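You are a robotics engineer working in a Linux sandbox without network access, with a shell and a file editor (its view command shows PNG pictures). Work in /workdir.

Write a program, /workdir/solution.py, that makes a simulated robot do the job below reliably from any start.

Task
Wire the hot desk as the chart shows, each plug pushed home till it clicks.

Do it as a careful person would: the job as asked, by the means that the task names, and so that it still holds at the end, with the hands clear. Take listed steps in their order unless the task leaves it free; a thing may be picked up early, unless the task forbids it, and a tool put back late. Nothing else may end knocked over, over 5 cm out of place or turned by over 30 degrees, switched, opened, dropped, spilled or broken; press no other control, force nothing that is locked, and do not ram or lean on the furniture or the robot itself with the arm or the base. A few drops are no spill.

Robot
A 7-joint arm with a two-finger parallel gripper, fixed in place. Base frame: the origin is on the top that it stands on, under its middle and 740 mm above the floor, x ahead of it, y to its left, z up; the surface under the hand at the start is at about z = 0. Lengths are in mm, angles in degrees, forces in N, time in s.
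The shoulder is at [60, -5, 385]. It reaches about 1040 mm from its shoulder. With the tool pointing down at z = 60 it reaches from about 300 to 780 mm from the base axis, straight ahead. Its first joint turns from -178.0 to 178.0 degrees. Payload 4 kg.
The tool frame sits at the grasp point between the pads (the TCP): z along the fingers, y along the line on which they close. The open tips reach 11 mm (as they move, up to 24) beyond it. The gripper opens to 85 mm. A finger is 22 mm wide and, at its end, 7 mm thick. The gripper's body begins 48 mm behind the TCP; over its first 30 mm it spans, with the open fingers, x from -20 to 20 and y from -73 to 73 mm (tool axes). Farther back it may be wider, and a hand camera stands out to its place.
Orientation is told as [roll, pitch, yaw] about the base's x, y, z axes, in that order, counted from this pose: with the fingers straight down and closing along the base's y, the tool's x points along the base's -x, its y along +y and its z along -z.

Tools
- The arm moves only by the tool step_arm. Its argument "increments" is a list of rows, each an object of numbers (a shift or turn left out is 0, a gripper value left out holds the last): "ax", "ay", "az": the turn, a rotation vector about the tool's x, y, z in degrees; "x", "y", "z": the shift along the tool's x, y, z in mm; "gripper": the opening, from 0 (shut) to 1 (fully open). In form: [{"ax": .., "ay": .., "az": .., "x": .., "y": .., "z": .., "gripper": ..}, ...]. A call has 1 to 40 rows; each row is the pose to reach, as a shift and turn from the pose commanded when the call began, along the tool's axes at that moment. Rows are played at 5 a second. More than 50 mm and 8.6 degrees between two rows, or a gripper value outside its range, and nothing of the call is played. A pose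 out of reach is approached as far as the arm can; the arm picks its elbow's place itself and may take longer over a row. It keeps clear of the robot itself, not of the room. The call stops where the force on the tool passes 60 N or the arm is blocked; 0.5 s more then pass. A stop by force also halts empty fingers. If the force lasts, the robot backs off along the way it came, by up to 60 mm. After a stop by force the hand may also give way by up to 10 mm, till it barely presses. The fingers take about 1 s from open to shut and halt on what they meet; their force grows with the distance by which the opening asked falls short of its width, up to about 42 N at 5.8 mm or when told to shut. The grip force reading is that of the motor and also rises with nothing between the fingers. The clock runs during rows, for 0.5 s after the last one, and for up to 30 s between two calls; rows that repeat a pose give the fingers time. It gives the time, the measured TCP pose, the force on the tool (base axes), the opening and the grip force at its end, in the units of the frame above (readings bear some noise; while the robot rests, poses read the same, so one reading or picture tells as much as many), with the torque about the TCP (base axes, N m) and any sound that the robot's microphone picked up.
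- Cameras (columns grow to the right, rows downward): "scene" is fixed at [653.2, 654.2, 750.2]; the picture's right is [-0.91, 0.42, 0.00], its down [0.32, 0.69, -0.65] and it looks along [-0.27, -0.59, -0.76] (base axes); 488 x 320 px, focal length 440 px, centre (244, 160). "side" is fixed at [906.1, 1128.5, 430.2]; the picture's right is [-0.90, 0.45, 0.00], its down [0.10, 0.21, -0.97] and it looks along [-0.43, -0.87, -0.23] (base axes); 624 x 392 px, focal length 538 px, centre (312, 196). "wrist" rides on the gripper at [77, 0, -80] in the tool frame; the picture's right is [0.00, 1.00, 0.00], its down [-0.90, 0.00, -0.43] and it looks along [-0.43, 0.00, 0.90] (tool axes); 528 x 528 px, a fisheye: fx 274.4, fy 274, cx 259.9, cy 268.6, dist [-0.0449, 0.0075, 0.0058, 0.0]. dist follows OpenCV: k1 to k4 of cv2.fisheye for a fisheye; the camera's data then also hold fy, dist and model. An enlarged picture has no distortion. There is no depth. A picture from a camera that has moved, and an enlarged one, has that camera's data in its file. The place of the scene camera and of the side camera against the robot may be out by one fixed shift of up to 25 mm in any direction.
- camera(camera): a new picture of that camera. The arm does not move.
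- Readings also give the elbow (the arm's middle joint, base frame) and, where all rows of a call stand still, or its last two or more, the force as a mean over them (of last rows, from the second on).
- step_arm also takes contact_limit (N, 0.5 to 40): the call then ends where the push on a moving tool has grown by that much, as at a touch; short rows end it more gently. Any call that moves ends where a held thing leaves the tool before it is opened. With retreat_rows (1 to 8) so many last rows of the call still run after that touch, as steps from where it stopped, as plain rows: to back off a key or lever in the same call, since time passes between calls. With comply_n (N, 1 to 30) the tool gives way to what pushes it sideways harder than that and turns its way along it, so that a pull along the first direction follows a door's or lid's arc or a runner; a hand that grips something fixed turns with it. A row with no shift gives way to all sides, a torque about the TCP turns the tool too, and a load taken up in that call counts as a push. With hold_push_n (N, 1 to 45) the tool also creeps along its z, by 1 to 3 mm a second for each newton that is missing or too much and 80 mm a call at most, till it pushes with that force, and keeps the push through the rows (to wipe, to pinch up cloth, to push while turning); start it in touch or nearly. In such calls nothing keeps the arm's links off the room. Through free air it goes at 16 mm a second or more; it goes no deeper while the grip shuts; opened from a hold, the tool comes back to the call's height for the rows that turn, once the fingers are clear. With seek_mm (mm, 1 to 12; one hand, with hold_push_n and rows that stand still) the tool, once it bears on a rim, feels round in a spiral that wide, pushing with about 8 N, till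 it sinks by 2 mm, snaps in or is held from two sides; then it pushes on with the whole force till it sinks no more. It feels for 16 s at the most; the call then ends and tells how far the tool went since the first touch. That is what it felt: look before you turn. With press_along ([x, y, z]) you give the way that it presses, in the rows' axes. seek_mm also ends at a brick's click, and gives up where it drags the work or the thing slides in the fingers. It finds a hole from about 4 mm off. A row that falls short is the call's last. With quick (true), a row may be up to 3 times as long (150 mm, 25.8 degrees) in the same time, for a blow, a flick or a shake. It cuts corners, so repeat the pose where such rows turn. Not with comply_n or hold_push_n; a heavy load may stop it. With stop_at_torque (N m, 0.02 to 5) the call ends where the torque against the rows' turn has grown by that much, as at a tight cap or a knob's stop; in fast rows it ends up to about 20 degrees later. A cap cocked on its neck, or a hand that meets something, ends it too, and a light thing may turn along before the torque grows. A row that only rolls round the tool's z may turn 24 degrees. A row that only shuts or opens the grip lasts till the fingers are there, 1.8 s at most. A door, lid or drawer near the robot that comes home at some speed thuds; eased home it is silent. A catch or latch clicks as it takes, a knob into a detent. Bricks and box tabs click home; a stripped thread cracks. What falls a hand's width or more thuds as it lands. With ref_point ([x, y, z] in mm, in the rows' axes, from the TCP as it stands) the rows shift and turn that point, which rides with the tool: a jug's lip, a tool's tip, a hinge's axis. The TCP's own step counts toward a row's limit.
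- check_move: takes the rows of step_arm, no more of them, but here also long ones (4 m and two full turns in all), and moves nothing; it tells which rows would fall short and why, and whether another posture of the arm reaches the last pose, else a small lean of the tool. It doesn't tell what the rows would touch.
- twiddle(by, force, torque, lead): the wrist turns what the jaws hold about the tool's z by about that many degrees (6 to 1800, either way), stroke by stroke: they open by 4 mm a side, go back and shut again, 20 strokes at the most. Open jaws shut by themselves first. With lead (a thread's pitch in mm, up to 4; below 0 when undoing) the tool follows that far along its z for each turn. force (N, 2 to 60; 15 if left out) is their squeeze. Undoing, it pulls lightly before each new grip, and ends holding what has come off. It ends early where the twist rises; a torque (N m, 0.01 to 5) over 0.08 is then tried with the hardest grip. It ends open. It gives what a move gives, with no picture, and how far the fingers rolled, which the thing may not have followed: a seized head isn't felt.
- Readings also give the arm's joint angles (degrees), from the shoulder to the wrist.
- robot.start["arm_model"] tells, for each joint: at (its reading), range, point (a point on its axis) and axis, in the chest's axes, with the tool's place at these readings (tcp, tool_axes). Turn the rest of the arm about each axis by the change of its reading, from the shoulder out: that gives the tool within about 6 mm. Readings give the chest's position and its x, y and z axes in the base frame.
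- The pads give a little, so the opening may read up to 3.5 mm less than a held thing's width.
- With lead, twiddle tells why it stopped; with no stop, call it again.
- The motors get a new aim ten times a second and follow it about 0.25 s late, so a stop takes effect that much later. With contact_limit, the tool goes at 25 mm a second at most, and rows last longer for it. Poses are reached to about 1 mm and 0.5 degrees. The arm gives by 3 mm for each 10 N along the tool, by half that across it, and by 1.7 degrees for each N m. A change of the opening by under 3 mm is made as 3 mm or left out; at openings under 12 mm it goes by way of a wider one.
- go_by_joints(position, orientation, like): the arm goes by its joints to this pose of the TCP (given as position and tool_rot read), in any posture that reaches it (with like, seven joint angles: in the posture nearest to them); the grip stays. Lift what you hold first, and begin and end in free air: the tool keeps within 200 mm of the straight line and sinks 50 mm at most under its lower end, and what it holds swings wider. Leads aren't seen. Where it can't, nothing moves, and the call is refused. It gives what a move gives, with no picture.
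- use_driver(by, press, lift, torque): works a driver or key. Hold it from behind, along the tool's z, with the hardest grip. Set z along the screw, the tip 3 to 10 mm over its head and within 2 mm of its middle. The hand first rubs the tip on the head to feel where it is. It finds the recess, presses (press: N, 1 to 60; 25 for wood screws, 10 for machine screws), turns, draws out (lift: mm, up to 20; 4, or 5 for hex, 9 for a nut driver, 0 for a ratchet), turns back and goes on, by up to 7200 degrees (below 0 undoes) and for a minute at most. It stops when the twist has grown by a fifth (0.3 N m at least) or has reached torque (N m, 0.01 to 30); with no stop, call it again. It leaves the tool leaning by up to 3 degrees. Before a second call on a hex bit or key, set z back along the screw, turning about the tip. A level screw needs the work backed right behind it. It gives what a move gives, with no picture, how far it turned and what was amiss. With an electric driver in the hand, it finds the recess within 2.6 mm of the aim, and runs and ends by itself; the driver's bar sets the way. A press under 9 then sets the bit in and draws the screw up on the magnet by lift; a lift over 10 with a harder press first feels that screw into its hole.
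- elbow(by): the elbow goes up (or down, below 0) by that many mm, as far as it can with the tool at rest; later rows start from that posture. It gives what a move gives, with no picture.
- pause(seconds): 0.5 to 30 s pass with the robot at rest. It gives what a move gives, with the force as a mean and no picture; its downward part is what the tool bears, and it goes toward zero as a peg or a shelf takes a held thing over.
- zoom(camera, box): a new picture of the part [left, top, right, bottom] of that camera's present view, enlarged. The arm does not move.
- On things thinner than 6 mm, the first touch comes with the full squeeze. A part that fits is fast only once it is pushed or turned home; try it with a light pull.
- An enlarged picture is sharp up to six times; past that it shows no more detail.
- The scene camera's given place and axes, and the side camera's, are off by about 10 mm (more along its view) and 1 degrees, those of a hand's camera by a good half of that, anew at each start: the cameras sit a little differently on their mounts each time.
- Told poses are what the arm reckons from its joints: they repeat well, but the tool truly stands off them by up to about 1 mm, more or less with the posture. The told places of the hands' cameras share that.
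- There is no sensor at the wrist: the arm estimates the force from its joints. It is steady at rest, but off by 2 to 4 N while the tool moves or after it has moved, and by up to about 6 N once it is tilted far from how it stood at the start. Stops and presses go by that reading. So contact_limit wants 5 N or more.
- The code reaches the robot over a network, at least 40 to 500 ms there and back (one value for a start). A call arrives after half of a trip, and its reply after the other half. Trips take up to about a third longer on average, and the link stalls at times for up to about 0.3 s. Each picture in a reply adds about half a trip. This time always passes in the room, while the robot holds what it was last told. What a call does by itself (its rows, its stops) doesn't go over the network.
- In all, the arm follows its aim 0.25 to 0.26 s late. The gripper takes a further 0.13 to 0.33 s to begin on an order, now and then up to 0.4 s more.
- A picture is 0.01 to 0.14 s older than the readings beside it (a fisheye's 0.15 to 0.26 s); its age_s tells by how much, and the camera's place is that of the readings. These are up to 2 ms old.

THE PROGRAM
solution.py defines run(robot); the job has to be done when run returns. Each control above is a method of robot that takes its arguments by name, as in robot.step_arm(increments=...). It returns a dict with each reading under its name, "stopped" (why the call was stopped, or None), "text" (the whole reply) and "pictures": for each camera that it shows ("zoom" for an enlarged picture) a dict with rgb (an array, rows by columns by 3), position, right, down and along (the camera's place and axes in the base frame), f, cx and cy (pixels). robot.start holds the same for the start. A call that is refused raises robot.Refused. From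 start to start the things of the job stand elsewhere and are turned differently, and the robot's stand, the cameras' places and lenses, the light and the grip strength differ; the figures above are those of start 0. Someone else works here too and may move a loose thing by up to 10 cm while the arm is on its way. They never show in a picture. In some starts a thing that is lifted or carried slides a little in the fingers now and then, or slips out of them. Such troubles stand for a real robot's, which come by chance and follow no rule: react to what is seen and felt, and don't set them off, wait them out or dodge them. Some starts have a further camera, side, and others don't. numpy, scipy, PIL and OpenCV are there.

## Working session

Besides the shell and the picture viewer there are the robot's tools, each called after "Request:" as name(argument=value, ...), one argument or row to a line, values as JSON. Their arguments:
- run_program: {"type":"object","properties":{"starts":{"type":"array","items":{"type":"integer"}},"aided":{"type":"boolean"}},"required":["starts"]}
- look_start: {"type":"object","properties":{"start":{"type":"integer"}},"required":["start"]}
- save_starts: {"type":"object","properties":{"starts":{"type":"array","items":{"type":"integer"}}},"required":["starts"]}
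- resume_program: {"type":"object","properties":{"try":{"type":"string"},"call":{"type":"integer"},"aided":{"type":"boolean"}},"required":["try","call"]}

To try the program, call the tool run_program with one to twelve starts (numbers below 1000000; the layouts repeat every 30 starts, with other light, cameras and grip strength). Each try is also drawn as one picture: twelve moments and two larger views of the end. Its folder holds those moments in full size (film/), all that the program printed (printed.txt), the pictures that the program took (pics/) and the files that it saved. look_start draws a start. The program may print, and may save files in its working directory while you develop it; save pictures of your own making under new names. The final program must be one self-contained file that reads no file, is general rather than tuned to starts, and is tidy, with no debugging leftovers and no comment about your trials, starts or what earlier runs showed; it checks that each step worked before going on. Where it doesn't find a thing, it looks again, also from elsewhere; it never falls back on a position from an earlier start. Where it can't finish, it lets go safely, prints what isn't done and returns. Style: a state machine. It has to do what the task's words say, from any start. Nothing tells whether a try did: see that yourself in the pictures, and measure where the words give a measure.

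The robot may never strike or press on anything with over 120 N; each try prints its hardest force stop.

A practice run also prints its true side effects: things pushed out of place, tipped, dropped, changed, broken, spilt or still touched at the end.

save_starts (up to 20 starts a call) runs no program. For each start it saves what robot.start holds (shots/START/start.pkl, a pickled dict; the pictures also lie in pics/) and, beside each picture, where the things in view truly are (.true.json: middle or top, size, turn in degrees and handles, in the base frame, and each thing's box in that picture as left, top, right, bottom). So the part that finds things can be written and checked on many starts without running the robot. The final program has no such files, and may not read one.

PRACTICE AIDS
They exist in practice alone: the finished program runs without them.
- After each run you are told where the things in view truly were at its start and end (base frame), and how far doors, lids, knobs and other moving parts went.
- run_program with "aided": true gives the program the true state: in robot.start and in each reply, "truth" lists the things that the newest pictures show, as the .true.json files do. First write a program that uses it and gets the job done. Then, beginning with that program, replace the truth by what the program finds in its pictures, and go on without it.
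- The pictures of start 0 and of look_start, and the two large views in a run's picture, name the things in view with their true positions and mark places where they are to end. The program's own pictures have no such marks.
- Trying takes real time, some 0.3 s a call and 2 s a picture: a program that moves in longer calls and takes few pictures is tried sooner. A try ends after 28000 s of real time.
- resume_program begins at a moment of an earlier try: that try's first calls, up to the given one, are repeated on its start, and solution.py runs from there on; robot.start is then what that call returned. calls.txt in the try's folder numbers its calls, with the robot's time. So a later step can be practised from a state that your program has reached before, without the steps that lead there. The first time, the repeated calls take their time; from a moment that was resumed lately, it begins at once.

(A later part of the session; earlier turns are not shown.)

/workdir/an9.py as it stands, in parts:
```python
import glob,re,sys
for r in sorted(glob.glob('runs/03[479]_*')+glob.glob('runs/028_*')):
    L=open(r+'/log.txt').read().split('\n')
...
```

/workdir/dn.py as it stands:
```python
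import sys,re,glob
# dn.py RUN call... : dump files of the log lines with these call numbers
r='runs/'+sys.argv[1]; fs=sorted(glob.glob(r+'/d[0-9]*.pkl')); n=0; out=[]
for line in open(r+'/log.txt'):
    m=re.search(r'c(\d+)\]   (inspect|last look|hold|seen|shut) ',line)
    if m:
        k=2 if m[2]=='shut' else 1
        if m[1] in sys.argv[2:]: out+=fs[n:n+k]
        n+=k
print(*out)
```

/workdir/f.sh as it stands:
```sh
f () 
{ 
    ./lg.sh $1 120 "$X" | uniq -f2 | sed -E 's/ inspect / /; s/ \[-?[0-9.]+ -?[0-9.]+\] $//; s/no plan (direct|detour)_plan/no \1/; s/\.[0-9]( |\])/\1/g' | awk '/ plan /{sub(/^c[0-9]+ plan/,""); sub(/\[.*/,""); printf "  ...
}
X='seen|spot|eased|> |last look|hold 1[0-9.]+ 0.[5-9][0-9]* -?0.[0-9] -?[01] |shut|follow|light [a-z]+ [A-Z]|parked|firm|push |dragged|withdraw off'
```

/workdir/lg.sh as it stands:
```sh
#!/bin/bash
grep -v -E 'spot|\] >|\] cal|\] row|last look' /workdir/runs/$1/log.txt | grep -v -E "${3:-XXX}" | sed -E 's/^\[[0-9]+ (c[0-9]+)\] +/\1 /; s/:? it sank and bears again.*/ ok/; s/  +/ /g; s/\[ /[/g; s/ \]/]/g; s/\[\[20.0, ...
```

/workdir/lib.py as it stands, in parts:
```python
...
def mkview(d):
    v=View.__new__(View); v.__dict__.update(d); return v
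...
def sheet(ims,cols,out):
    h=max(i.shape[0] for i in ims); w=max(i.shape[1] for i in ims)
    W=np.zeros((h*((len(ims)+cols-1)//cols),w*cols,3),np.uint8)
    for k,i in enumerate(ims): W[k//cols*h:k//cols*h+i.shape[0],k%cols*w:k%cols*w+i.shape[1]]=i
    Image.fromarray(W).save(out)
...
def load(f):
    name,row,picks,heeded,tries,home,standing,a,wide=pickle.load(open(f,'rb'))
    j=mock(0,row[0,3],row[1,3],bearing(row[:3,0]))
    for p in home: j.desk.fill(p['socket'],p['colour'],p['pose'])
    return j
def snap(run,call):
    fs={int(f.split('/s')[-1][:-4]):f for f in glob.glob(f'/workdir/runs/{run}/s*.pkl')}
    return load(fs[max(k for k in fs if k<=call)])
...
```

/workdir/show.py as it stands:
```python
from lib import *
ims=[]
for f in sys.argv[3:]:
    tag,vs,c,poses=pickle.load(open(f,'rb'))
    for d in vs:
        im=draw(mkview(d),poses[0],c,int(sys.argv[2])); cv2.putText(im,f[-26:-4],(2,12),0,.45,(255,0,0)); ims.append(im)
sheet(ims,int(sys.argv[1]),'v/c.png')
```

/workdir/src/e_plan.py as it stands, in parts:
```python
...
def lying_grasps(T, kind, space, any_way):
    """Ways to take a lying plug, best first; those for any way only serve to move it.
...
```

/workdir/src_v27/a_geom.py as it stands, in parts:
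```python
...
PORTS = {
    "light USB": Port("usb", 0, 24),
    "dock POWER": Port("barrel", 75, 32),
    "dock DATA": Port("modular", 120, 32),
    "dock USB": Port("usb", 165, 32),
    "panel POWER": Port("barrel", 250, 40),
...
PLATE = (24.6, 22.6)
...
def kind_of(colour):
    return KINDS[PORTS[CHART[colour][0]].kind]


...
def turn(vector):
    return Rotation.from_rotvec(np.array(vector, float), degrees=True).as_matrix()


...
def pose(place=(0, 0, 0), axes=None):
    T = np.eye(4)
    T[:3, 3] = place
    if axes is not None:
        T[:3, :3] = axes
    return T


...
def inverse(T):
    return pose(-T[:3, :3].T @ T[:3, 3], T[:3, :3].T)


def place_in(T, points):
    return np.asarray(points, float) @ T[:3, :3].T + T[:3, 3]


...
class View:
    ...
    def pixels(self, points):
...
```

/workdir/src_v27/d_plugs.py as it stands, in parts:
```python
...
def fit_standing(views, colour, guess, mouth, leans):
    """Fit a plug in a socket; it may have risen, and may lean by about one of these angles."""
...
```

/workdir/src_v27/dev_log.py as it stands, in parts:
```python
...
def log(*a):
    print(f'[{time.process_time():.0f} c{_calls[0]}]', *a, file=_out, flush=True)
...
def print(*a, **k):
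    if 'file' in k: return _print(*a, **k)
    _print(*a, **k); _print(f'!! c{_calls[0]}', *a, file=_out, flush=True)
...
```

```bash
cd /workdir; cat > t37.py <<'E'
from lib import *
import subprocess
r=sys.argv[1]; j=snap(r,100000); d=j.desk
row=pickle.load(open(sorted(glob.glob(f'runs/{r}/s*.pkl'))[0],'rb'))[1]
fs=subprocess.check_output(['python3','dn.py',r,*sys.argv[2:]]).decode().split()
ims=[]
for f in fs:
    tag,vs,c,poses=pickle.load(open(f,'rb')); v=mkview(vs[0])
    im=np.clip(v.rgb*(110/np.median(v.rgb)),0,255).astype(np.uint8).copy()
    for n,p in PORTS.items():
        q=[v.pixels(place_in(row,(p.along+a*PLATE[0]/2,b*PLATE[1]/2,p.height))) for a,b in ((1,1),(1,-1),(-1,-1),(-1,1))]
        cv2.polylines(im,[np.round((np.array(q)-.5)*16).astype(np.int32)],True,(255,0,0),1,cv2.LINE_AA,4)
    print(f,v.pose[:3,3],v.hand[:3,3],v.hand[:3,2])
    ims.append(cv2.resize(im,(400,400)))
sheet(ims,4,'v/c.png')
E
python3 t37.py 044_start281 728 731 848 851 1147 1150 714 830
```

```text
runs/044_start281/d049_seen.pkl [560.32 377.19 188.5 ] [641.6 311.3 171.1] [ 0.39 -0.44 -0.81]
runs/044_start281/d055_seen.pkl [583.78 384.28 183.64] [583.6 280.3 163.1] [ 0.39 -0.58 -0.72]
runs/044_start281/d056_seen.pkl [474.54 293.06 195.24] [534.9 208.1 176.4] [ 0.5  -0.35 -0.79]
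runs/044_start281/d073_seen.pkl [559.82 377.97 187.82] [620.  292.5 168.8] [ 0.5  -0.35 -0.8 ]
runs/044_start281/d080_seen.pkl [451.49 246.36 185.44] [555.9 241.9 168. ] [ 0.58 -0.33 -0.75]
runs/044_start281/d081_seen.pkl [475.62 292.19 196.6 ] [556.8 225.9 179.2] [ 0.39 -0.44 -0.81]
runs/044_start281/d121_seen.pkl [637.46 437.59 175.23] [636.6 333.5 154.5] [ 0.38 -0.58 -0.72]
runs/044_start281/d122_seen.pkl [475.61 292.29 196.39] [556.9 225.9 179.4] [ 0.39 -0.44 -0.81]
```

View /workdir/v/c.png

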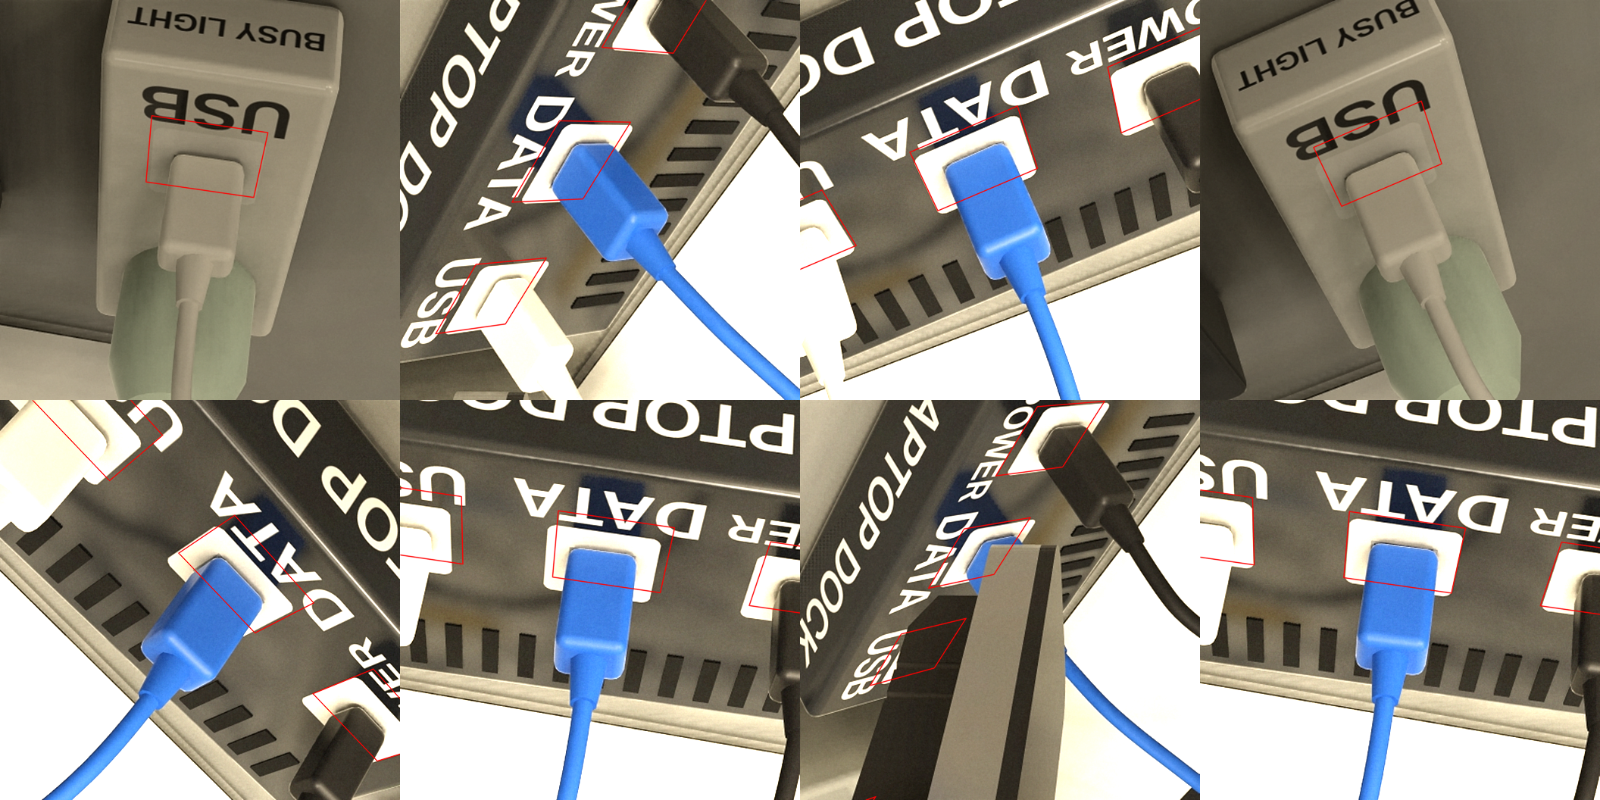

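```bash
cd /workdir; grep -v -E 'spot|> ' runs/044_start281/log.txt | awk -F'c' '{split($2,a,"]"); if (a[1]+0>=430 && a[1]+0<830) print}' | cut -c1-175 | grep -v seen
```

```text
[53 c432]   inspect blue  0.97 [ 44.93 -95.48   8.18] -148 [-3.58 -0.82] [[20.0, 20.0], [20.0, 20.0]]
[54 c432]   plan ('dock DATA', True) [-0.59 -0.37 -0.71]
[54 c443]   last look 1.0 [-0.41  0.8  -0.02] [0.   0.02 0.26]
[54 c448]   hold 14.9 0.74 1.1 -1 
[55 c458]   hold 14.9 0.74 1.3 0 
[55 c460]   light dock DATA -0.5 [-0.67  0.74]
[55 c461]   firm 8.1
[55 c464]   push dock DATA 22 0 12.6 ['snap'] [ 0.07 -1.39]
[55 c467]   eased [-3.11 -1.29  6.68] 12.5
[55 c468]   eased, open [-1.75 -0.39  1.87] 13.2
[59 c486]   inspect white  0.96 [ 112.86 -258.09    6.22] -169 [ 0.02 -2.7 ] [[20.0, 20.0], [20.0, 20.0]]
[60 c486]   plan ('light USB', True) [-0.8  -0.16 -0.57]
[60 c498]   last look 0.98 [-0.81 -0.57  0.  ] [ 0.14  0.01 -0.13]
[60 c503]   hold 16.1 0.83 1.3 0 
[62 c515]   hold 16.1 0.67 0.3 0 
[62 c517]   light light USB -0.6 [-0.85  0.51]
[62 c518]   firm -0.6
[62 c519]   seek 2.1 [-0.67 -4.7 ] 
[62 c520]   back 2.0 [-0.58 -4.53]
[62 c521]   firm 2.2
!! c523 insert: something is in the way above light USB
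[126 c551]   inspect white  0.91 [ 255.42 -125.68    6.22] -66 [-0.11 -2.6 ] [[20.0, 20.0], [20.0, 20.0]]
[127 c551]   plan ('dock USB', True) [ 0.27 -0.61 -0.74]
[127 c560]   last look 0.86 [ 0.62  0.77 -0.  ] [-0.16 -0.   -0.17]
[127 c565]   hold 16.1 0.78 0.9 0 
[128 c573]   hold 16.1 0.78 0.4 0 
[128 c575]   light dock USB 1.1 [-0.02 -0.79]
[128 c576]   firm 2.9
[128 c579]   push dock USB 22 0 7.9 ['snap'] [ 0.24 -0.51]
[128 c580]   follow 7.9 8.0
[128 c583]   eased [-3.8  -0.86  6.62] 7.9
[128 c584]   eased, open [-2.87 -0.94  3.72] 7.9
[132 c612]   inspect white  0.93 [  -4.15 -147.78    9.57] -104 [-3.17 86.69] [[20.0, 20.0], [20.0, 20.0]]
[132 c612]   plan ('light USB', True) [-0.18 -0.68 -0.71]
[132 c627]   last look 0.97 [ 2.41  0.01 -2.23] [ 0.09 -0.03 -0.  ]
[133 c632]   hold 10.1 0.79 0.8 0 
[134 c642]   hold 10.1 0.65 -7.3 0 
!! c642 insert: the white plug has shifted far in the fingers
[144 c674]   inspect white  0.89 [ -46.08 -164.87    6.9 ] -117 [-4.72  0.91] [[20.0, 20.0], [20.0, 20.0]]
[144 c674]   plan ('light USB', True) [-0.35 -0.68 -0.64]
[145 c685]   last look 0.82 [ 1.02  1.17 -0.  ] [-0.1   0.   -0.03]
[145 c690]   hold 16.1 0.74 0.7 0 
[146 c698]   hold 16.1 0.71 -0.4 0 
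[146 c700]   light light USB 2.0 [-0.77 -0.88]
[146 c701]   firm 4.1
[146 c704]   push light USB 22 0 8.9 ['snap'] [-0.71 -1.07]
[146 c707]   eased [-6.73 -2.61  6.53] 8.9
[146 c708]   eased, open [-3.95 -0.82  1.98] 8.9
!! c720 The white plug has come loose from light USB.
!! c737 The blue plug has come loose from dock DATA.
[152 c771]   inspect white light USB 0.97 [ 1.64 -0.34 40.82] 93 [-88.08  -0.09] [[20.0, 20.0], [20.0, 20.0]]
[153 c771]   plan ('light USB', True) [-0.    0.53 -0.85]
[153 c782]   last look 0.95 [ 2.29 -0.2  -1.6 ] [ 0.37 -0.71  0.38]
[153 c786]   push light USB 22 0 7.3 [] [-0.15  0.09]
[153 c787]   push light USB 25 0 7.6 [] [-0.21 -0.38]
[153 c788]   push light USB 25 3 7.8 [] [-0.   -1.15]
[153 c789]   push light USB 25 -3 8.0 [] [-0.33 -0.08]
[153 c790]   push light USB 25 6 8.4 [] [-0.42 -1.94]
[153 c791]   push light USB 25 -6 8.4 [] [-0.04  0.65]
[153 c792]   push light USB 31 0 9.9 [] [-0.5  -0.63]
[153 c795]   eased [-0.04 -0.2   6.75] 9.7
[153 c796]   eased, open [-4.48 -0.76  2.45] 9.7
[155 c803]   inspect blue dock DATA 0.97 [121.86   0.56  48.29] -76 [-89.31   0.16] [[20.0, 20.0], [20.0, 20.0]]
[155 c803]   plan ('dock DATA', True) [-0.    0.49 -0.87]
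[155 c813]   last look 1.0 [ 1.88 -0.04 -1.69] [ 0.25 -0.21  0.15]
[155 c817]   push dock DATA 22 0 11.7 [] [-0.42  0.09]
[155 c818]   push dock DATA 25 0 11.9 [] [-0.5  -0.16]
[155 c819]   push dock DATA 25 3 12.9 [] [-0.5  -0.67]
[155 c820]   push dock DATA 25 -3 13.7 [] [-0.54 -0.59]
[155 c823]   eased [-4.71  0.9   6.47] 13.7
[155 c824]   eased, open [-3.85  1.57  0.51] 13.7
```

```bash
cd /workdir; python3 - <<'E'
import glob,re,numpy as np
for f in sorted(glob.glob('runs/0[34]*/log.txt')):
    out=[]; cur=None; ll=[]
    for l in open(f):
        if '> verify' in l: cur=[]; out.append((re.search(r'c(\d+)',l)[1],cur))
        m=re.search(r'seen \w+ \w+ \S+ ([\d.]+) ([-\d.]+)',l)
        if m and float(m[1])>.75: cur.append(float(m[2]))
    s=[f'c{c}:{np.mean(v):.1f}' for c,v in out if len(v)>2]
    if any(abs(np.mean(v))>.6 for c,v in out if len(v)>2): print(f[5:18],*s)
print()
E
grep -E 'seen|!!|heard' runs/044_start275/log.txt | cut -c1-100 | head -40
```

```text
034_start200/ c667:0.3 c1233:1.0 c1392:0.6 c1731:0.3
034_start203/ c743:1.7 c1203:0.7 c1351:0.6 c1479:0.1 c1885:1.1 c2174:0.8 c2620:0.6 c2884:-0.0
037_start216/ c773:-0.6
037_start233/ c669:0.6 c727:0.5
039_start241/ c1370:1.2 c1454:0.6 c1535:0.6
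039_start251/ c1218:-0.8
044_start275/ c288:2.7 c723:0.3
044_start281/ c710:1.3 c826:3.6 c1139:1.2

[31 c273]    heard pop go_by_joints
!! c292 The black plug has come loose from dock POWER.
[32 c293]   seen panel POWER None 0.93 4.1
[32 c296]   seen panel POWER 0 1.0 2.9
[32 c299]   seen panel POWER -0.5 1.0 3.2
[32 c303]   seen panel POWER 0.5 1.0 2.9
!! c303 The black plug has come loose from panel POWER.
[33 c306]   seen phone LINE 0 1.0 0.2
[37 c342]    heard pop step_arm
[37 c355]   seen phone LINE None 0.97 1.5
[38 c360]   seen phone LINE 0 0.97 0.3
[78 c727]   seen light USB 0 0.97 -0.1
[78 c728]   seen dock POWER None 0.79 0.4
[79 c729]   seen dock DATA None 1.0 0.7
[79 c730]   seen dock USB None 0.88 1.0
[79 c733]   seen panel POWER 0 0.87 -1.4
[79 c734]   seen panel DATA None 1.0 -0.1
[79 c735]   seen panel PHONE None 1.0 1.3
[79 c738]   seen panel PHONE 0 1.0 0.5
[80 c741]   seen phone LINE 0 1.0 0.1
!! c742 All plugs are home.
```

```bash
cd /workdir; grep -E 'last look' runs/044_start281/log.txt | cut -c1-80 | tail -14; cat > t38.py <<'E'
from lib import *
import subprocess
r=sys.argv[1]
row=pickle.load(open(sorted(glob.glob(f'runs/{r}/s*.pkl'))[0],'rb'))[1]
ims=[]
for f in sorted(glob.glob(f'runs/{r}/d*_last.pkl')):
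    tag,vs,c,poses=pickle.load(open(f,'rb')); v=mkview(vs[0])
    if poses[0][2,3]<20 or c not in ('blue','yellow'): continue
    im=np.clip(v.rgb*(90/np.median(v.rgb)),0,255).astype(np.uint8).copy()
    for n,p in PORTS.items():
        q=[v.pixels(place_in(row,(p.along+a*PLATE[0]/2,b*PLATE[1]/2,p.height))) for a,b in ((1,1),(1,-1),(-1,-1),(-1,1))]
        cv2.polylines(im,[np.round((np.array(q)-.5)*16).astype(np.int32)],True,(255,0,0),1,cv2.LINE_AA,4)
    for s in (-1,1):
        q=[v.pixels(place_in(v.hand,(11,s*15.4,z))) for z in (24,0)]+[v.pixels(place_in(v.hand,(x,s*15.4,24))) for x in (-11,)]
        cv2.polylines(im,[np.round((np.array(q)[[1,0,2]]-.5)*16).astype(np.int32)],False,(0,255,0),1,cv2.LINE_AA,4)
    print(f,c)
    ims.append(cv2.resize(im,(500,500)))
sheet(ims[:6],3,'v/c.png')
E
python3 t38.py 044_start281
```

```text
[60 c498]   last look 0.98 [-0.81 -0.57  0.  ] [ 0.14  0.01 -0.13]
[127 c560]   last look 0.86 [ 0.62  0.77 -0.  ] [-0.16 -0.   -0.17]
[132 c627]   last look 0.97 [ 2.41  0.01 -2.23] [ 0.09 -0.03 -0.  ]
[145 c685]   last look 0.82 [ 1.02  1.17 -0.  ] [-0.1   0.   -0.03]
[153 c782]   last look 0.95 [ 2.29 -0.2  -1.6 ] [ 0.37 -0.71  0.38]
[155 c813]   last look 1.0 [ 1.88 -0.04 -1.69] [ 0.25 -0.21  0.15]
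[164 c935]   last look 0.93 [ 2.44 -2.07 -1.64] [ 0.13 -0.2  -0.08]
[167 c963]   last look 0.97 [ 0.7   0.36 -0.59] [-0.1   0.06  0.08]
[170 c993]   last look 1.0 [ 0.93  0.53 -1.15] [ 0.9  -0.23  0.11]
[172 c1015]   last look 1.0 [ 0.57  0.49 -0.62] [0.07 0.07 0.12]
[174 c1041]   last look 0.99 [ 0.32  0.1  -0.15] [ 0.69 -0.7  -0.13]
[177 c1070]   last look 0.89 [ 1.54  0.54 -1.32] [ 0.03 -1.23 -0.31]
[179 c1102]   last look 1.0 [ 1.26  0.82 -1.25] [-0.29 -0.45 -0.35]
[181 c1128]   last look 1.0 [ 0.76  0.17 -0.46] [-0.17  0.08  0.01]
runs/044_start281/d017_last.pkl yellow
runs/044_start281/d071_last.pkl blue
runs/044_start281/d109_last.pkl blue
runs/044_start281/d111_last.pkl yellow
runs/044_start281/d115_last.pkl blue
runs/044_start281/d117_last.pkl yellow/workdir/t38.py:12: RuntimeWarning: invalid value encountered in cast
  cv2.polylines(im,[np.round((np.array(q)-.5)*16).astype(np.int32)],True,(255,0,0),1,cv2.LINE_AA,4)
```

View /workdir/v/c.png

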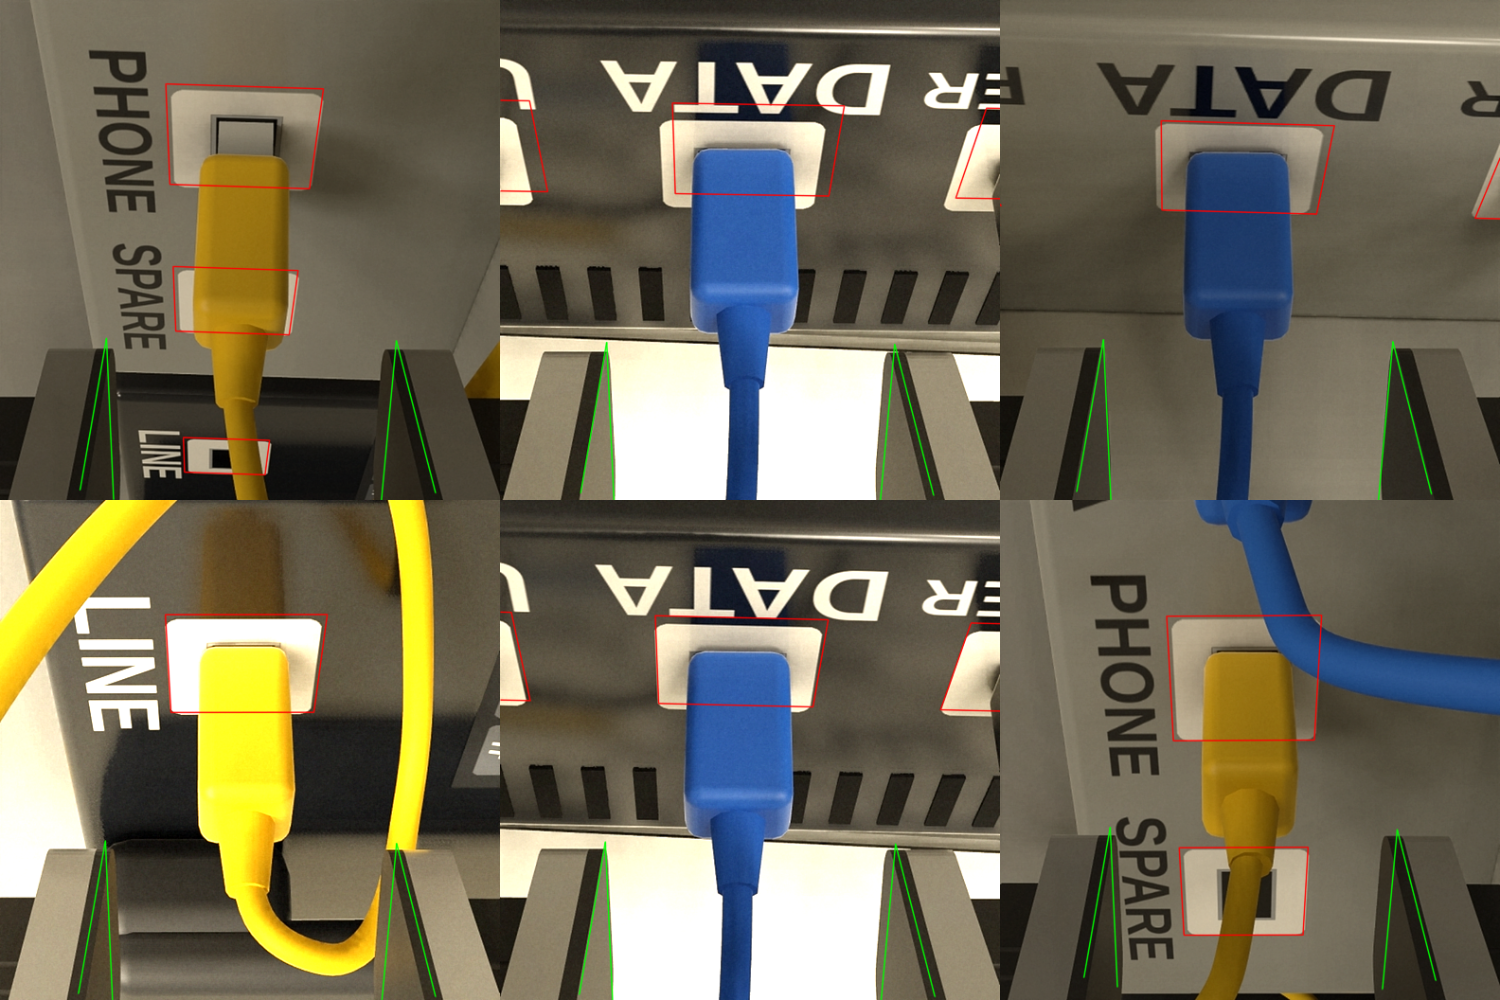

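```bash
cd /workdir; . ./f.sh; f 044_start271; echo; grep -v -E 'spot|> ' runs/044_start271/log.txt | awk -F'c' '{split($2,a,"]"); if (a[1]+0>=700 && a[1]+0<770) print}' | cut -c1-150; python3 show.py 4 400 $(python3 dn.py 044_start271 1453 1456 1454 1455)
```

```text
c60 drift [-0 1 0] looks 7 n 38 9 miss 0 0 row [284 384 0] 0.0
c78 black 0 [98 -62 5] 177 -> ('panel POWER', True) 
c127 black 0 [486 -84 5] -21 [-0 2] [[8.0, 20], [20.0, 20]] -> ('dock POWER', True) 
c168 no direct yellow [630 -46.] 7
c180 yellow 0 [628 -46 5] 11
c190 drag touch yellow 16 [-1 -0 2]
c213 white 0 [376 -156 4] -11 -> ('dock USB', True) 
c235 hold 16 0 2 0 
c239 seek 6.3
c240 back 6 [-0 -4]
c247 ease short [2 -4 -3] [-7 61 -44 111 -127 -6 23]
c273 white 0 [-44 -80 7] 179 -> ('light USB', True) 
c293 hold 9 0 -0 -1 
c305 hold 9 0 0 1 
c306 stopped step_arm stopped in row 2: the held thing left the tool; the commanded pose is now the measured one [-0.7, 
!! c309 push_home: the white plug does not click into light USB
c311 ease short [-0 0 -7] [16 78 -55 72 -150 -73 115]
c327 astray white
c334 white dock USB 1 [165 -0 45.] -144 -> HOIST 
c347 heard pop step_arm
c389 drag touch yellow 16 [0 0 0]
c408 no direct yellow [628 -52.] 7
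c419 yellow 0 [630 -51 5] 7 -> (None, False) 
c430 opening 0.0
!! c430 take: the fingers did not close on the yellow plug alone
c447 no direct yellow [630 -46.] 7
c459 white 0 [500 -107 7] 8 -> ('dock USB', True) 
c479 hold 9 0 0 0 
c493 hold 9 0 0 0 
c520 astray white
c524 white dock USB 1 [165 -0 45.] 153 -> HOIST 
c537 heard pop step_arm
c580 white 0 [499 -104 13] 8 [-7 -55] [[20.0, 6], [20.0, 20]] -> ('light USB', True) 
c599 hold 9 0 -1 -1 
c611 hold 9 0 -1 0 
c637 no direct white [182 -50.] 45
c647 white 0 [181 -49 9] 44 -> (None, False) 
c667 hold 9 0 1 0 
c701 white 0 [183 -142 9] -7 [14 -48] [[20.0, 14], [20.0, 20]] -> ('dock USB', True) 
c717 hold 9 0 0 0 
c731 hold 9 0 -2 -1 
c735 seek 1.8
c740 hold 9 0 1 0 
c744 seek 1 [-2 1] ok
c749 hold 9 0 3 0 
c753 seek 5 [-1 1] ok
c754 back 5 [-1 0]
c778 no direct yellow [628 -48.] 7
c790 yellow 0 [629 -47 5] 8 -> (None, False) 
c805 opening 0.0
!! c805 take: the fingers did not close on the yellow plug alone
c831 drag touch yellow 16 [-1 0 0]
c861 yellow 0 [234 -119 5] -171 -> HOIST 
c901 yellow 0 [167 -111 8] 175 -> ('panel SPARE', False) 
c939 yellow panel SPARE 1 [399 0 58] -88 -> (None, False) 
c970 no direct yellow [660 -110.] -30
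c980 yellow 0 [382 -105 6] -39 -> ('panel SPARE', False) 
c1027 yellow panel SPARE 0 [400 0 66] 157
!! c1027 inspect: the yellow plug does not show clearly
c1044 astray yellow
c1054 yellow 0 [668 -118 6] 5 -> HOIST 
c1084 no direct yellow [444 -128.] -98
c1097 yellow 0 [97 -106 8] -136 -> ('panel SPARE', False) 
!! c1132 insert: something is in the way above panel SPARE
c1149 no direct yellow [482 -152.] -135
c1162 yellow 0 [192 -100 8] -125 -> ('panel PHONE', False) 
c1217 yellow panel PHONE 1 [351 -0 57] 177 -> ('phone LINE', True) 
c1256 no direct yellow [506 -184.] 150
c1266 yellow 0 [504 -183 6] 149 -> (None, False) 
c1307 yellow 0 [243 -125 7] 140 -> ('panel PHONE', True) 
c1334 hold 12 0 2 0 
c1363 blue 0 [12 -129 5] 169 -> ('dock DATA', True) 
c1415 blue 0 [370 -179 5] -57 -> ('panel DATA', True) 
!! c1465 All plugs are home.
[93 c701]   inspect white  0.96 [ 183.38 -142.74    9.98] -7 [ 14.39 -48.54] [[20.0, 14.5], [20.0, 20.0]]
[94 c701]   plan ('dock USB', True) [ 0.89  0.01 -0.45]
[94 c708]   last look 0.91 [-0.28 -0.02 -0.04] [0.12 0.02 0.  ]
[94 c714]   shut 48 9.9
[94 c717]   hold 9.9 0.6 0.9 0 
[95 c731]   hold 9.9 0.69 -2.7 -1 
[95 c733]   light dock USB -1.8 [-0.01 -0.23]
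[95 c734]   firm -1.7
[95 c735]   seek 1.8 [-1.61  0.22] 
[95 c736]   firm 1.9
[96 c740]   hold 9.9 0.67 1.0 0 
[96 c742]   light dock USB -3.1 [0.13 2.87]
[96 c743]   firm -3.2
[96 c744]   seek 1.5 [-2.01  1.63]  it sank and bears again, or is held from two sides; the commanded pose is now the measured one
[96 c745]   firm 1.9
[96 c749]   hold 9.9 0.75 3.5 0 
[96 c751]   light dock USB 1.8 [ 0.1  -1.91]
[96 c752]   firm 1.9
[96 c753]   seek 5.0 [-1.87  1.52]  it sank and bears again, or is held from two sides; the commanded pose is now the measured one
[96 c754]   back 5.2 [-1.86  0.86]
[96 c756]   push dock USB 22 0 9.6 ['snap'] [-1.52  0.83]
[96 c759]   eased [-4.23 -8.75  6.3 ] 9.6
[96 c760]   eased, open [-0.82 -1.11  1.18] 9.5
```

View /workdir/v/c.png

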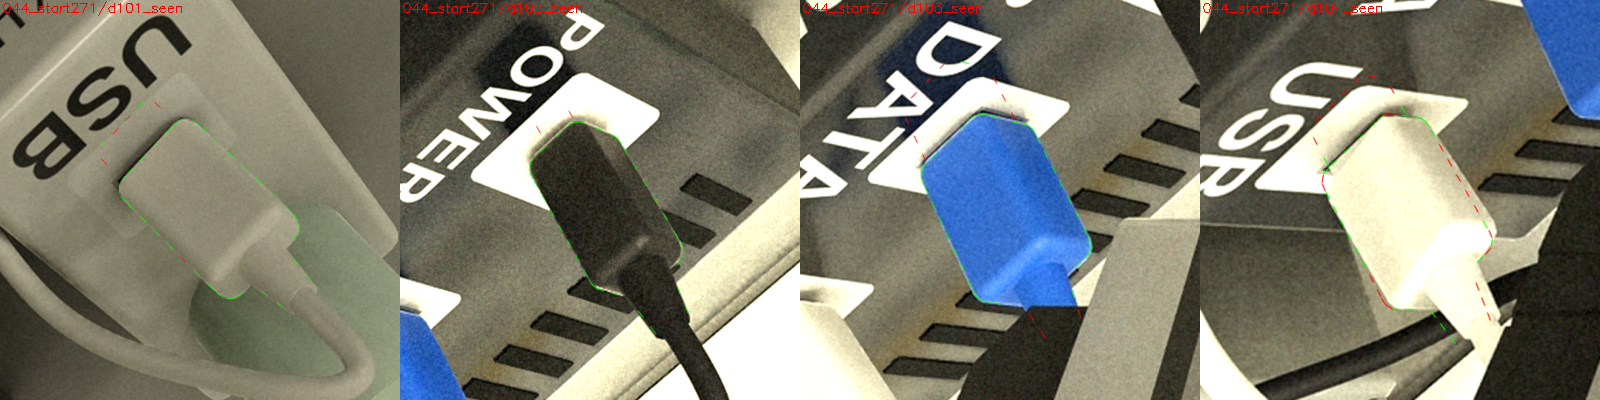

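```bash
cd /workdir; grep -h -B7 'opening 0' runs/03[479]*/log.txt runs/044*/log.txt | grep -E 'inspect [a-z]+ |plan \(|opening|last look' | grep -v 'no plan' | cut -c1-150; cat > t39.py <<'E'
from lib import *
import subprocess
f=subprocess.check_output(['python3','dn.py','044_start271','1456']).decode().split()[0]
j=snap('044_start271',1450); d=j.desk
row=pickle.load(open(sorted(glob.glob(f'runs/044_start271/s*.pkl'))[0],'rb'))[1]
tag,vs,c,poses=pickle.load(open(f,'rb')); v=mkview(vs[0])
mouth=place_in(row,(165,0,PORTS['dock USB'].height))
for leans in ((0,),(0,9,-9),(0,9,-9,18,-18)):
    T,s=fit_standing([v],c,poses[0],mouth,leans); print(s,(inverse(row)@T)[:3,3],T[:3,0])
import re
S=[float(m[1]) for f in glob.glob('runs/0[34]*/log.txt') for m in re.finditer(r'seen \w+ \w+ \S+ ([\d.]+)',open(f).read())]
print(np.histogram(S,[0,.45,.55,.65,.7,.75,.8,.85,.9,1.01]))
E
python3 t39.py
```

```text
[388 c2377]   inspect blue  1.0 [ 154.14 -107.98    2.5 ] -97 [0. 0.] [[20.0, 20.0], [20.0, 20.0]]
[389 c2388]   cord opening 0.0 1.7877128914182414
[389 c2388]   opening 0.0
[92 c377]   inspect yellow  0.81 [327.11 -86.36   8.52] -26 [-0.79 63.97] [[2.5, 20.0], [2.5, 20.0]]
[176 c377]   plan (None, False) [-0.01 -0.19 -0.98]
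[176 c387]   last look 0.78 [-0.52 -0.01  0.16] [-0.07 -0.28  0.03]
[176 c393]   opening 0.0
[180 c410]   inspect yellow  0.83 [328.94 -87.1    8.65] -23 [-0.8  56.49] [[2.5, 20.0], [2.5, 20.0]]
[182 c410]   plan (None, False) [-0.   -0.19 -0.98]
[182 c420]   last look 0.91 [-0.58  0.    0.18] [-0.14 -0.48  0.03]
[182 c426]   opening 0.0
[44 c223]   inspect yellow  0.88 [452.12 -33.95   7.53] 0 [-0.07 89.52] [[5.5, 20.0], [20.0, 20.0]]
[45 c223]   plan (None, False) [ 0.72  0.13 -0.68]
[45 c232]   last look 0.98 [ 0.14 -0.01 -0.44] [-0.01  0.18  0.01]
[45 c234]   opening 0.0
[79 c463]   inspect yellow  0.97 [630.9  -52.98   6.66] 8 [-0.18 -0.09] [[20.0, 20.0], [20.0, 20.0]]
[82 c463]   plan (None, False) [ 0.51  0.53 -0.68]
[82 c472]   last look 0.98 [ 0.08  0.33 -0.01] [-0.01  0.   -0.01]
[82 c474]   opening 0.0
[19 c105]   inspect black  0.91 [170.52 -50.18   6.16] 179 [-1.25 -0.42] [[20.0, 20.0], [20.0, 20.0]]
[20 c105]   plan (None, False) [-0.42  0.59 -0.69]
[20 c114]   last look 0.95 [ 0.19 -0.07 -0.01] [-0.05 -0.   -0.13]
[20 c116]   opening 0.0
[51 c279]   inspect black  0.92 [ 42.87 -39.27   6.49] 177 [ 3.2  -0.01] [[20.0, 20.0], [20.0, 20.0]]
[52 c279]   plan (None, False) [-0.58  0.16 -0.8 ]
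[52 c289]   last look 0.9 [-0.32 -0.18 -0.01] [-0.19  0.01  0.31]
[52 c291]   opening 0.0
[14 c75]   inspect black  0.9 [134.83 -56.8    6.1 ] 175 [-1.1   0.63] [[20.0, 20.0], [20.0, 20.0]]
[15 c75]   plan (None, False) [-0.38  0.4  -0.84]
[15 c81]   last look 1.0 [-0.09 -0.05 -0.02] [-0.15 -0.01 -0.09]
[15 c83]   opening 0.0
[383 c1741]   inspect yellow  0.87 [211.59 -47.31   2.5 ] -165 [0. 0.] [[20.0, 20.0], [20.0, 20.0]]
[384 c1756]   cord opening 0.0 16.968358634814265
[384 c1756]   opening 0.0
[58 c419]   inspect yellow  0.98 [630.08 -51.61   5.83] 7 [-0.4  -0.55] [[20.0, 20.0], [20.0, 20.0]]
[61 c419]   plan (None, False) [ 0.51  0.52 -0.68]
[61 c428]   last look 1.0 [-0.52 -0.11 -0.01] [0.02 0.   0.01]
[61 c430]   opening 0.0
[103 c790]   inspect yellow  0.98 [629.38 -47.21   5.8 ] 8 [-0.22 -0.55] [[20.0, 20.0], [20.0, 20.0]]
[104 c790]   plan (None, False) [ 0.53  0.67 -0.53]
[104 c803]   last look 0.98 [-0.94  0.25 -0.01] [-0.01  0.01  0.13]
[104 c805]   opening 0.0
0.6363636363636364 [163.7    1.06  45.03] [ 0.12 -0.09 -0.99]
0.975609756097561 [161.11  -1.44  47.22] [ 0.24  0.07 -0.97]
0.975609756097561 [161.11  -1.44  47.22] [ 0.24  0.07 -0.97]
(array([ 28,   2,   5,   4,  12,  25,  29,  79, 444]), array([0.  , 0.45, 0.55, 0.65, 0.7 , 0.75, 0.8 , 0.85, 0.9 , 1.01]))
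```

```bash
cd /workdir; cat > an10.py <<'E'
from lib import *
import re,collections
R=collections.defaultdict(list)
for f in sorted(glob.glob('runs/0[234]*/log.txt')):
    if f<'runs/028': continue
    L=open(f).read().split('\n')
    for i,l in enumerate(L):
        m=re.search(r'inspect (\w+)  ([\d.]+) \[ *([-\d.]+) +([-\d.]+) +([-\d.]+) *\] (-?\d+) \[ *([-\d.]+) +([-\d.]+) *\] (.*)',l)
        if not m or float(m[5])==2.5: continue
        p=re.search(r'  plan (.*) \[ *([-\d.]+) +([-\d.]+) +([-\d.]+) *\]',L[i+1])
        if not p: continue
        z=np.array([float(p[k]) for k in (2,3,4)]); pitch,r=float(m[7]),float(m[8]); sp=eval(m[9])
        roll=np.degrees(np.arcsin(np.clip(np.sin(np.radians(r))/np.cos(np.radians(pitch)),-1,1)))
        T=pose([float(m[k]) for k in (3,4,5)],turn([0,0,float(m[6])])@turn([0,-pitch,0])@turn([roll,0,0]))
        kind=kind_of(m[1])
        ways=sorted(product((5, 25, 42, 55), (0, 14, -14, 28, -28), (0, 12, -12, 24, -24), (0, 180)),key=lambda way: way[0] / 60 + abs(way[1]) / 14 + abs(way[2]) / 10)
        G=list(zip(ways,lying_grasps(T,kind,sp,True)))
        if 'True' in p[1] or "'" in p[1]: G=[((a,0,0,0),g) for a,g in zip((55, 60, 48, 42, 35, 28),lying_grasps(T,kind,sp,False))]
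        w,g=min(G,key=lambda wg:np.linalg.norm(wg[1].tool[:3,2]-z))
        res='ok'
        for l2 in L[i+2:i+16]:
            if '> carry' in l2 or '> hoist' in l2: break
            if '!!' in l2: res=l2.split(': ')[-1][:28]; break
        R[(abs(w[2]),min(sp[0])>10.5)].append(res if res=='ok' else res.replace('the ',''))
for k in sorted(R): print(k,dict(collections.Counter(re.sub('yellow|black|blue|white','',x)[:16] for x in R[k])))
E
python3 an10.py
```

```text
(0, False) {'ok': 52, 'fingers did not ': 10, 'fingers met some': 11, ' plug has shifte': 3, ' plug has moved': 1}
(0, True) {'ok': 631, 'fingers met some': 8, 'fingers did not ': 2, ' plug has shifte': 5, 'no free way for ': 4, ' plug does not c': 2}
(12, False) {' plug has moved': 1}
(12, True) {'ok': 18}
(24, False) {' plug has moved': 1, ' plug does not c': 1, 'fingers did not ': 1}
(24, True) {'ok': 1, 'fingers did not ': 6, 'fingers met some': 1}
```

```bash
cd /workdir; grep -v -E '> ' runs/044_start312/log.txt | awk -F'c' '{split($2,a,"]"); if (a[1]+0>=360 && a[1]+0<420) print}' | cut -c1-260; sed -n 362,373p runs/044_start312/calls.txt; grep -h 'passed its limit' runs/0[234]*/log.txt | wc -l; for f in runs/02[3-8]*/log.txt runs/0[34]*/log.txt; do awk -v f=$f '/\] > /{st=$NF} /  inspect /{ins=$4" "$5" "$6} /last look/{ll=$2} /passed its limit/{match($0,/at [0-9]+ N/); print substr(f,6,12), $2, st, ins, ll, $4, substr($0,RSTART,RLENGTH)}' $f; done; python3 show.py 3 500 $(python3 dn.py 044_start312 357 365 374 375 376 377 378 379 380 381 382 383 384)
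```

```text
[100 c365]   last look 0.97 [ 0.06  0.45 -0.07] [ 0.01  1.   -0.24]
[100 c368]    stopped step_arm stopped in row 2: the force on the tool passed its limit at 130 N (the readings are from after the stop); the  [-2.5, -2.2, -7.2]
!! c368 take: the blue plug does not come up
[102 c388]   spot black [538. -70.] 0 0.01
[102 c388]   spot blue [  58. -180.] -135 0.04
[102 c388]   spot white [ 368. -144.] 7 0.02
[102 c388]   spot white [ -38. -178.] -173 0.0
[102 c388]   spot black [138. -78.] 180 0.11
[104 c392]   inspect blue dock DATA 0.3 [120.09  -0.05  50.69] 103 [-88.57  -0.32] [[20.0, 20.0], [20.0, 20.0]]
!! c392 inspect: the blue plug does not show clearly
[106 c410]   spot black [538. -70.] 0 0.02
[106 c410]   spot blue [  58. -180.] -135 0.04
[106 c410]   spot white [ 368. -144.] 7 0.02
[106 c410]   spot white [ -38. -178.] -173 0.01
[106 c410]   spot black [138. -78.] 180 0.11
[106 c410]   astray blue
[109 c418]   inspect blue  0.96 [  57.72 -179.18    7.13] -136 [  0.57 -89.43] [[20.0, 3.5], [20.0, 20.0]]
[109 c418]   plan HOIST [-0.07 -0.07 -1.  ]
362 792.1 s go_by_joints
363 793.5 s go_by_joints
364 794.8 s pause
365 795.0 s zoom
366 798.0 s step_arm
367 805.4 s step_arm
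368 807.2 s step_arm
369 810.1 s step_arm
370 813.1 s step_arm
371 818.6 s step_arm
372 823.0 s go_by_joints
373 826.1 s go_by_joints
25
023_start109 c118] take yellow panel SPARE c115] step_arm at 60 N
023_start109 c377] push_home yellow phone LINE c366] step_arm at 60 N
024_start122 c1172] take yellow panel SPARE c1170] step_arm at 60 N
024_start123 c407] drag yellow panel PHONE c366] step_arm at 60 N
028_start161 c330] drag black 0.92 [113.01 c292] step_arm at 60 N
028_start161 c330] drag black 0.92 [113.01 c292] 11.899999999999999 at 60 N
028_start163 c178] take yellow 0.96 [258.24 c176] step_arm at 200 N
028_start164 c127] take yellow panel SPARE c124] step_arm at 60 N
028_start166 c838] drag black 0.64 [135.4 c807] step_arm at 60 N
028_start166 c838] drag black 0.64 [135.4 c807] 11.500182770071426 at 60 N
034_start203 c603] drag black 0.94 [ c559] step_arm at 60 N
034_start203 c603] drag black 0.94 [ c559] 16.40029243153526 at 60 N
034_start206 c1058] drag yellow 0.95 [ c1027] step_arm at 60 N
034_start206 c1058] drag yellow 0.95 [ c1027] 14.900036554081094 at 60 N
034_start206 c1452] take yellow panel PHONE c1449] step_arm at 60 N
037_start233 c503] drag black 0.93 [385.92 c448] step_arm at 60 N
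037_start233 c503] drag black 0.93 [385.92 c448] 12.100292431535262 at 60 N
037_start237 c256] take white 0.9 [ c254] step_arm at 60 N
039_start252 c482] carry yellow 0.89 [453.3 c470] go_by_joints at 61 N
039_start252 c482 carry yellow 0.89 [453.3 c470] the at 61 N
039_start252 c1201] take yellow dock DATA c1198] step_arm at 60 N
039_start252 c1526] take yellow 0.89 [195.76 c1524] step_arm at 68 N
044_start276 c505] take white 0.92 [325.97 c503] step_arm at 60 N
044_start312 c368] take blue dock DATA c365] step_arm at 130 N
```

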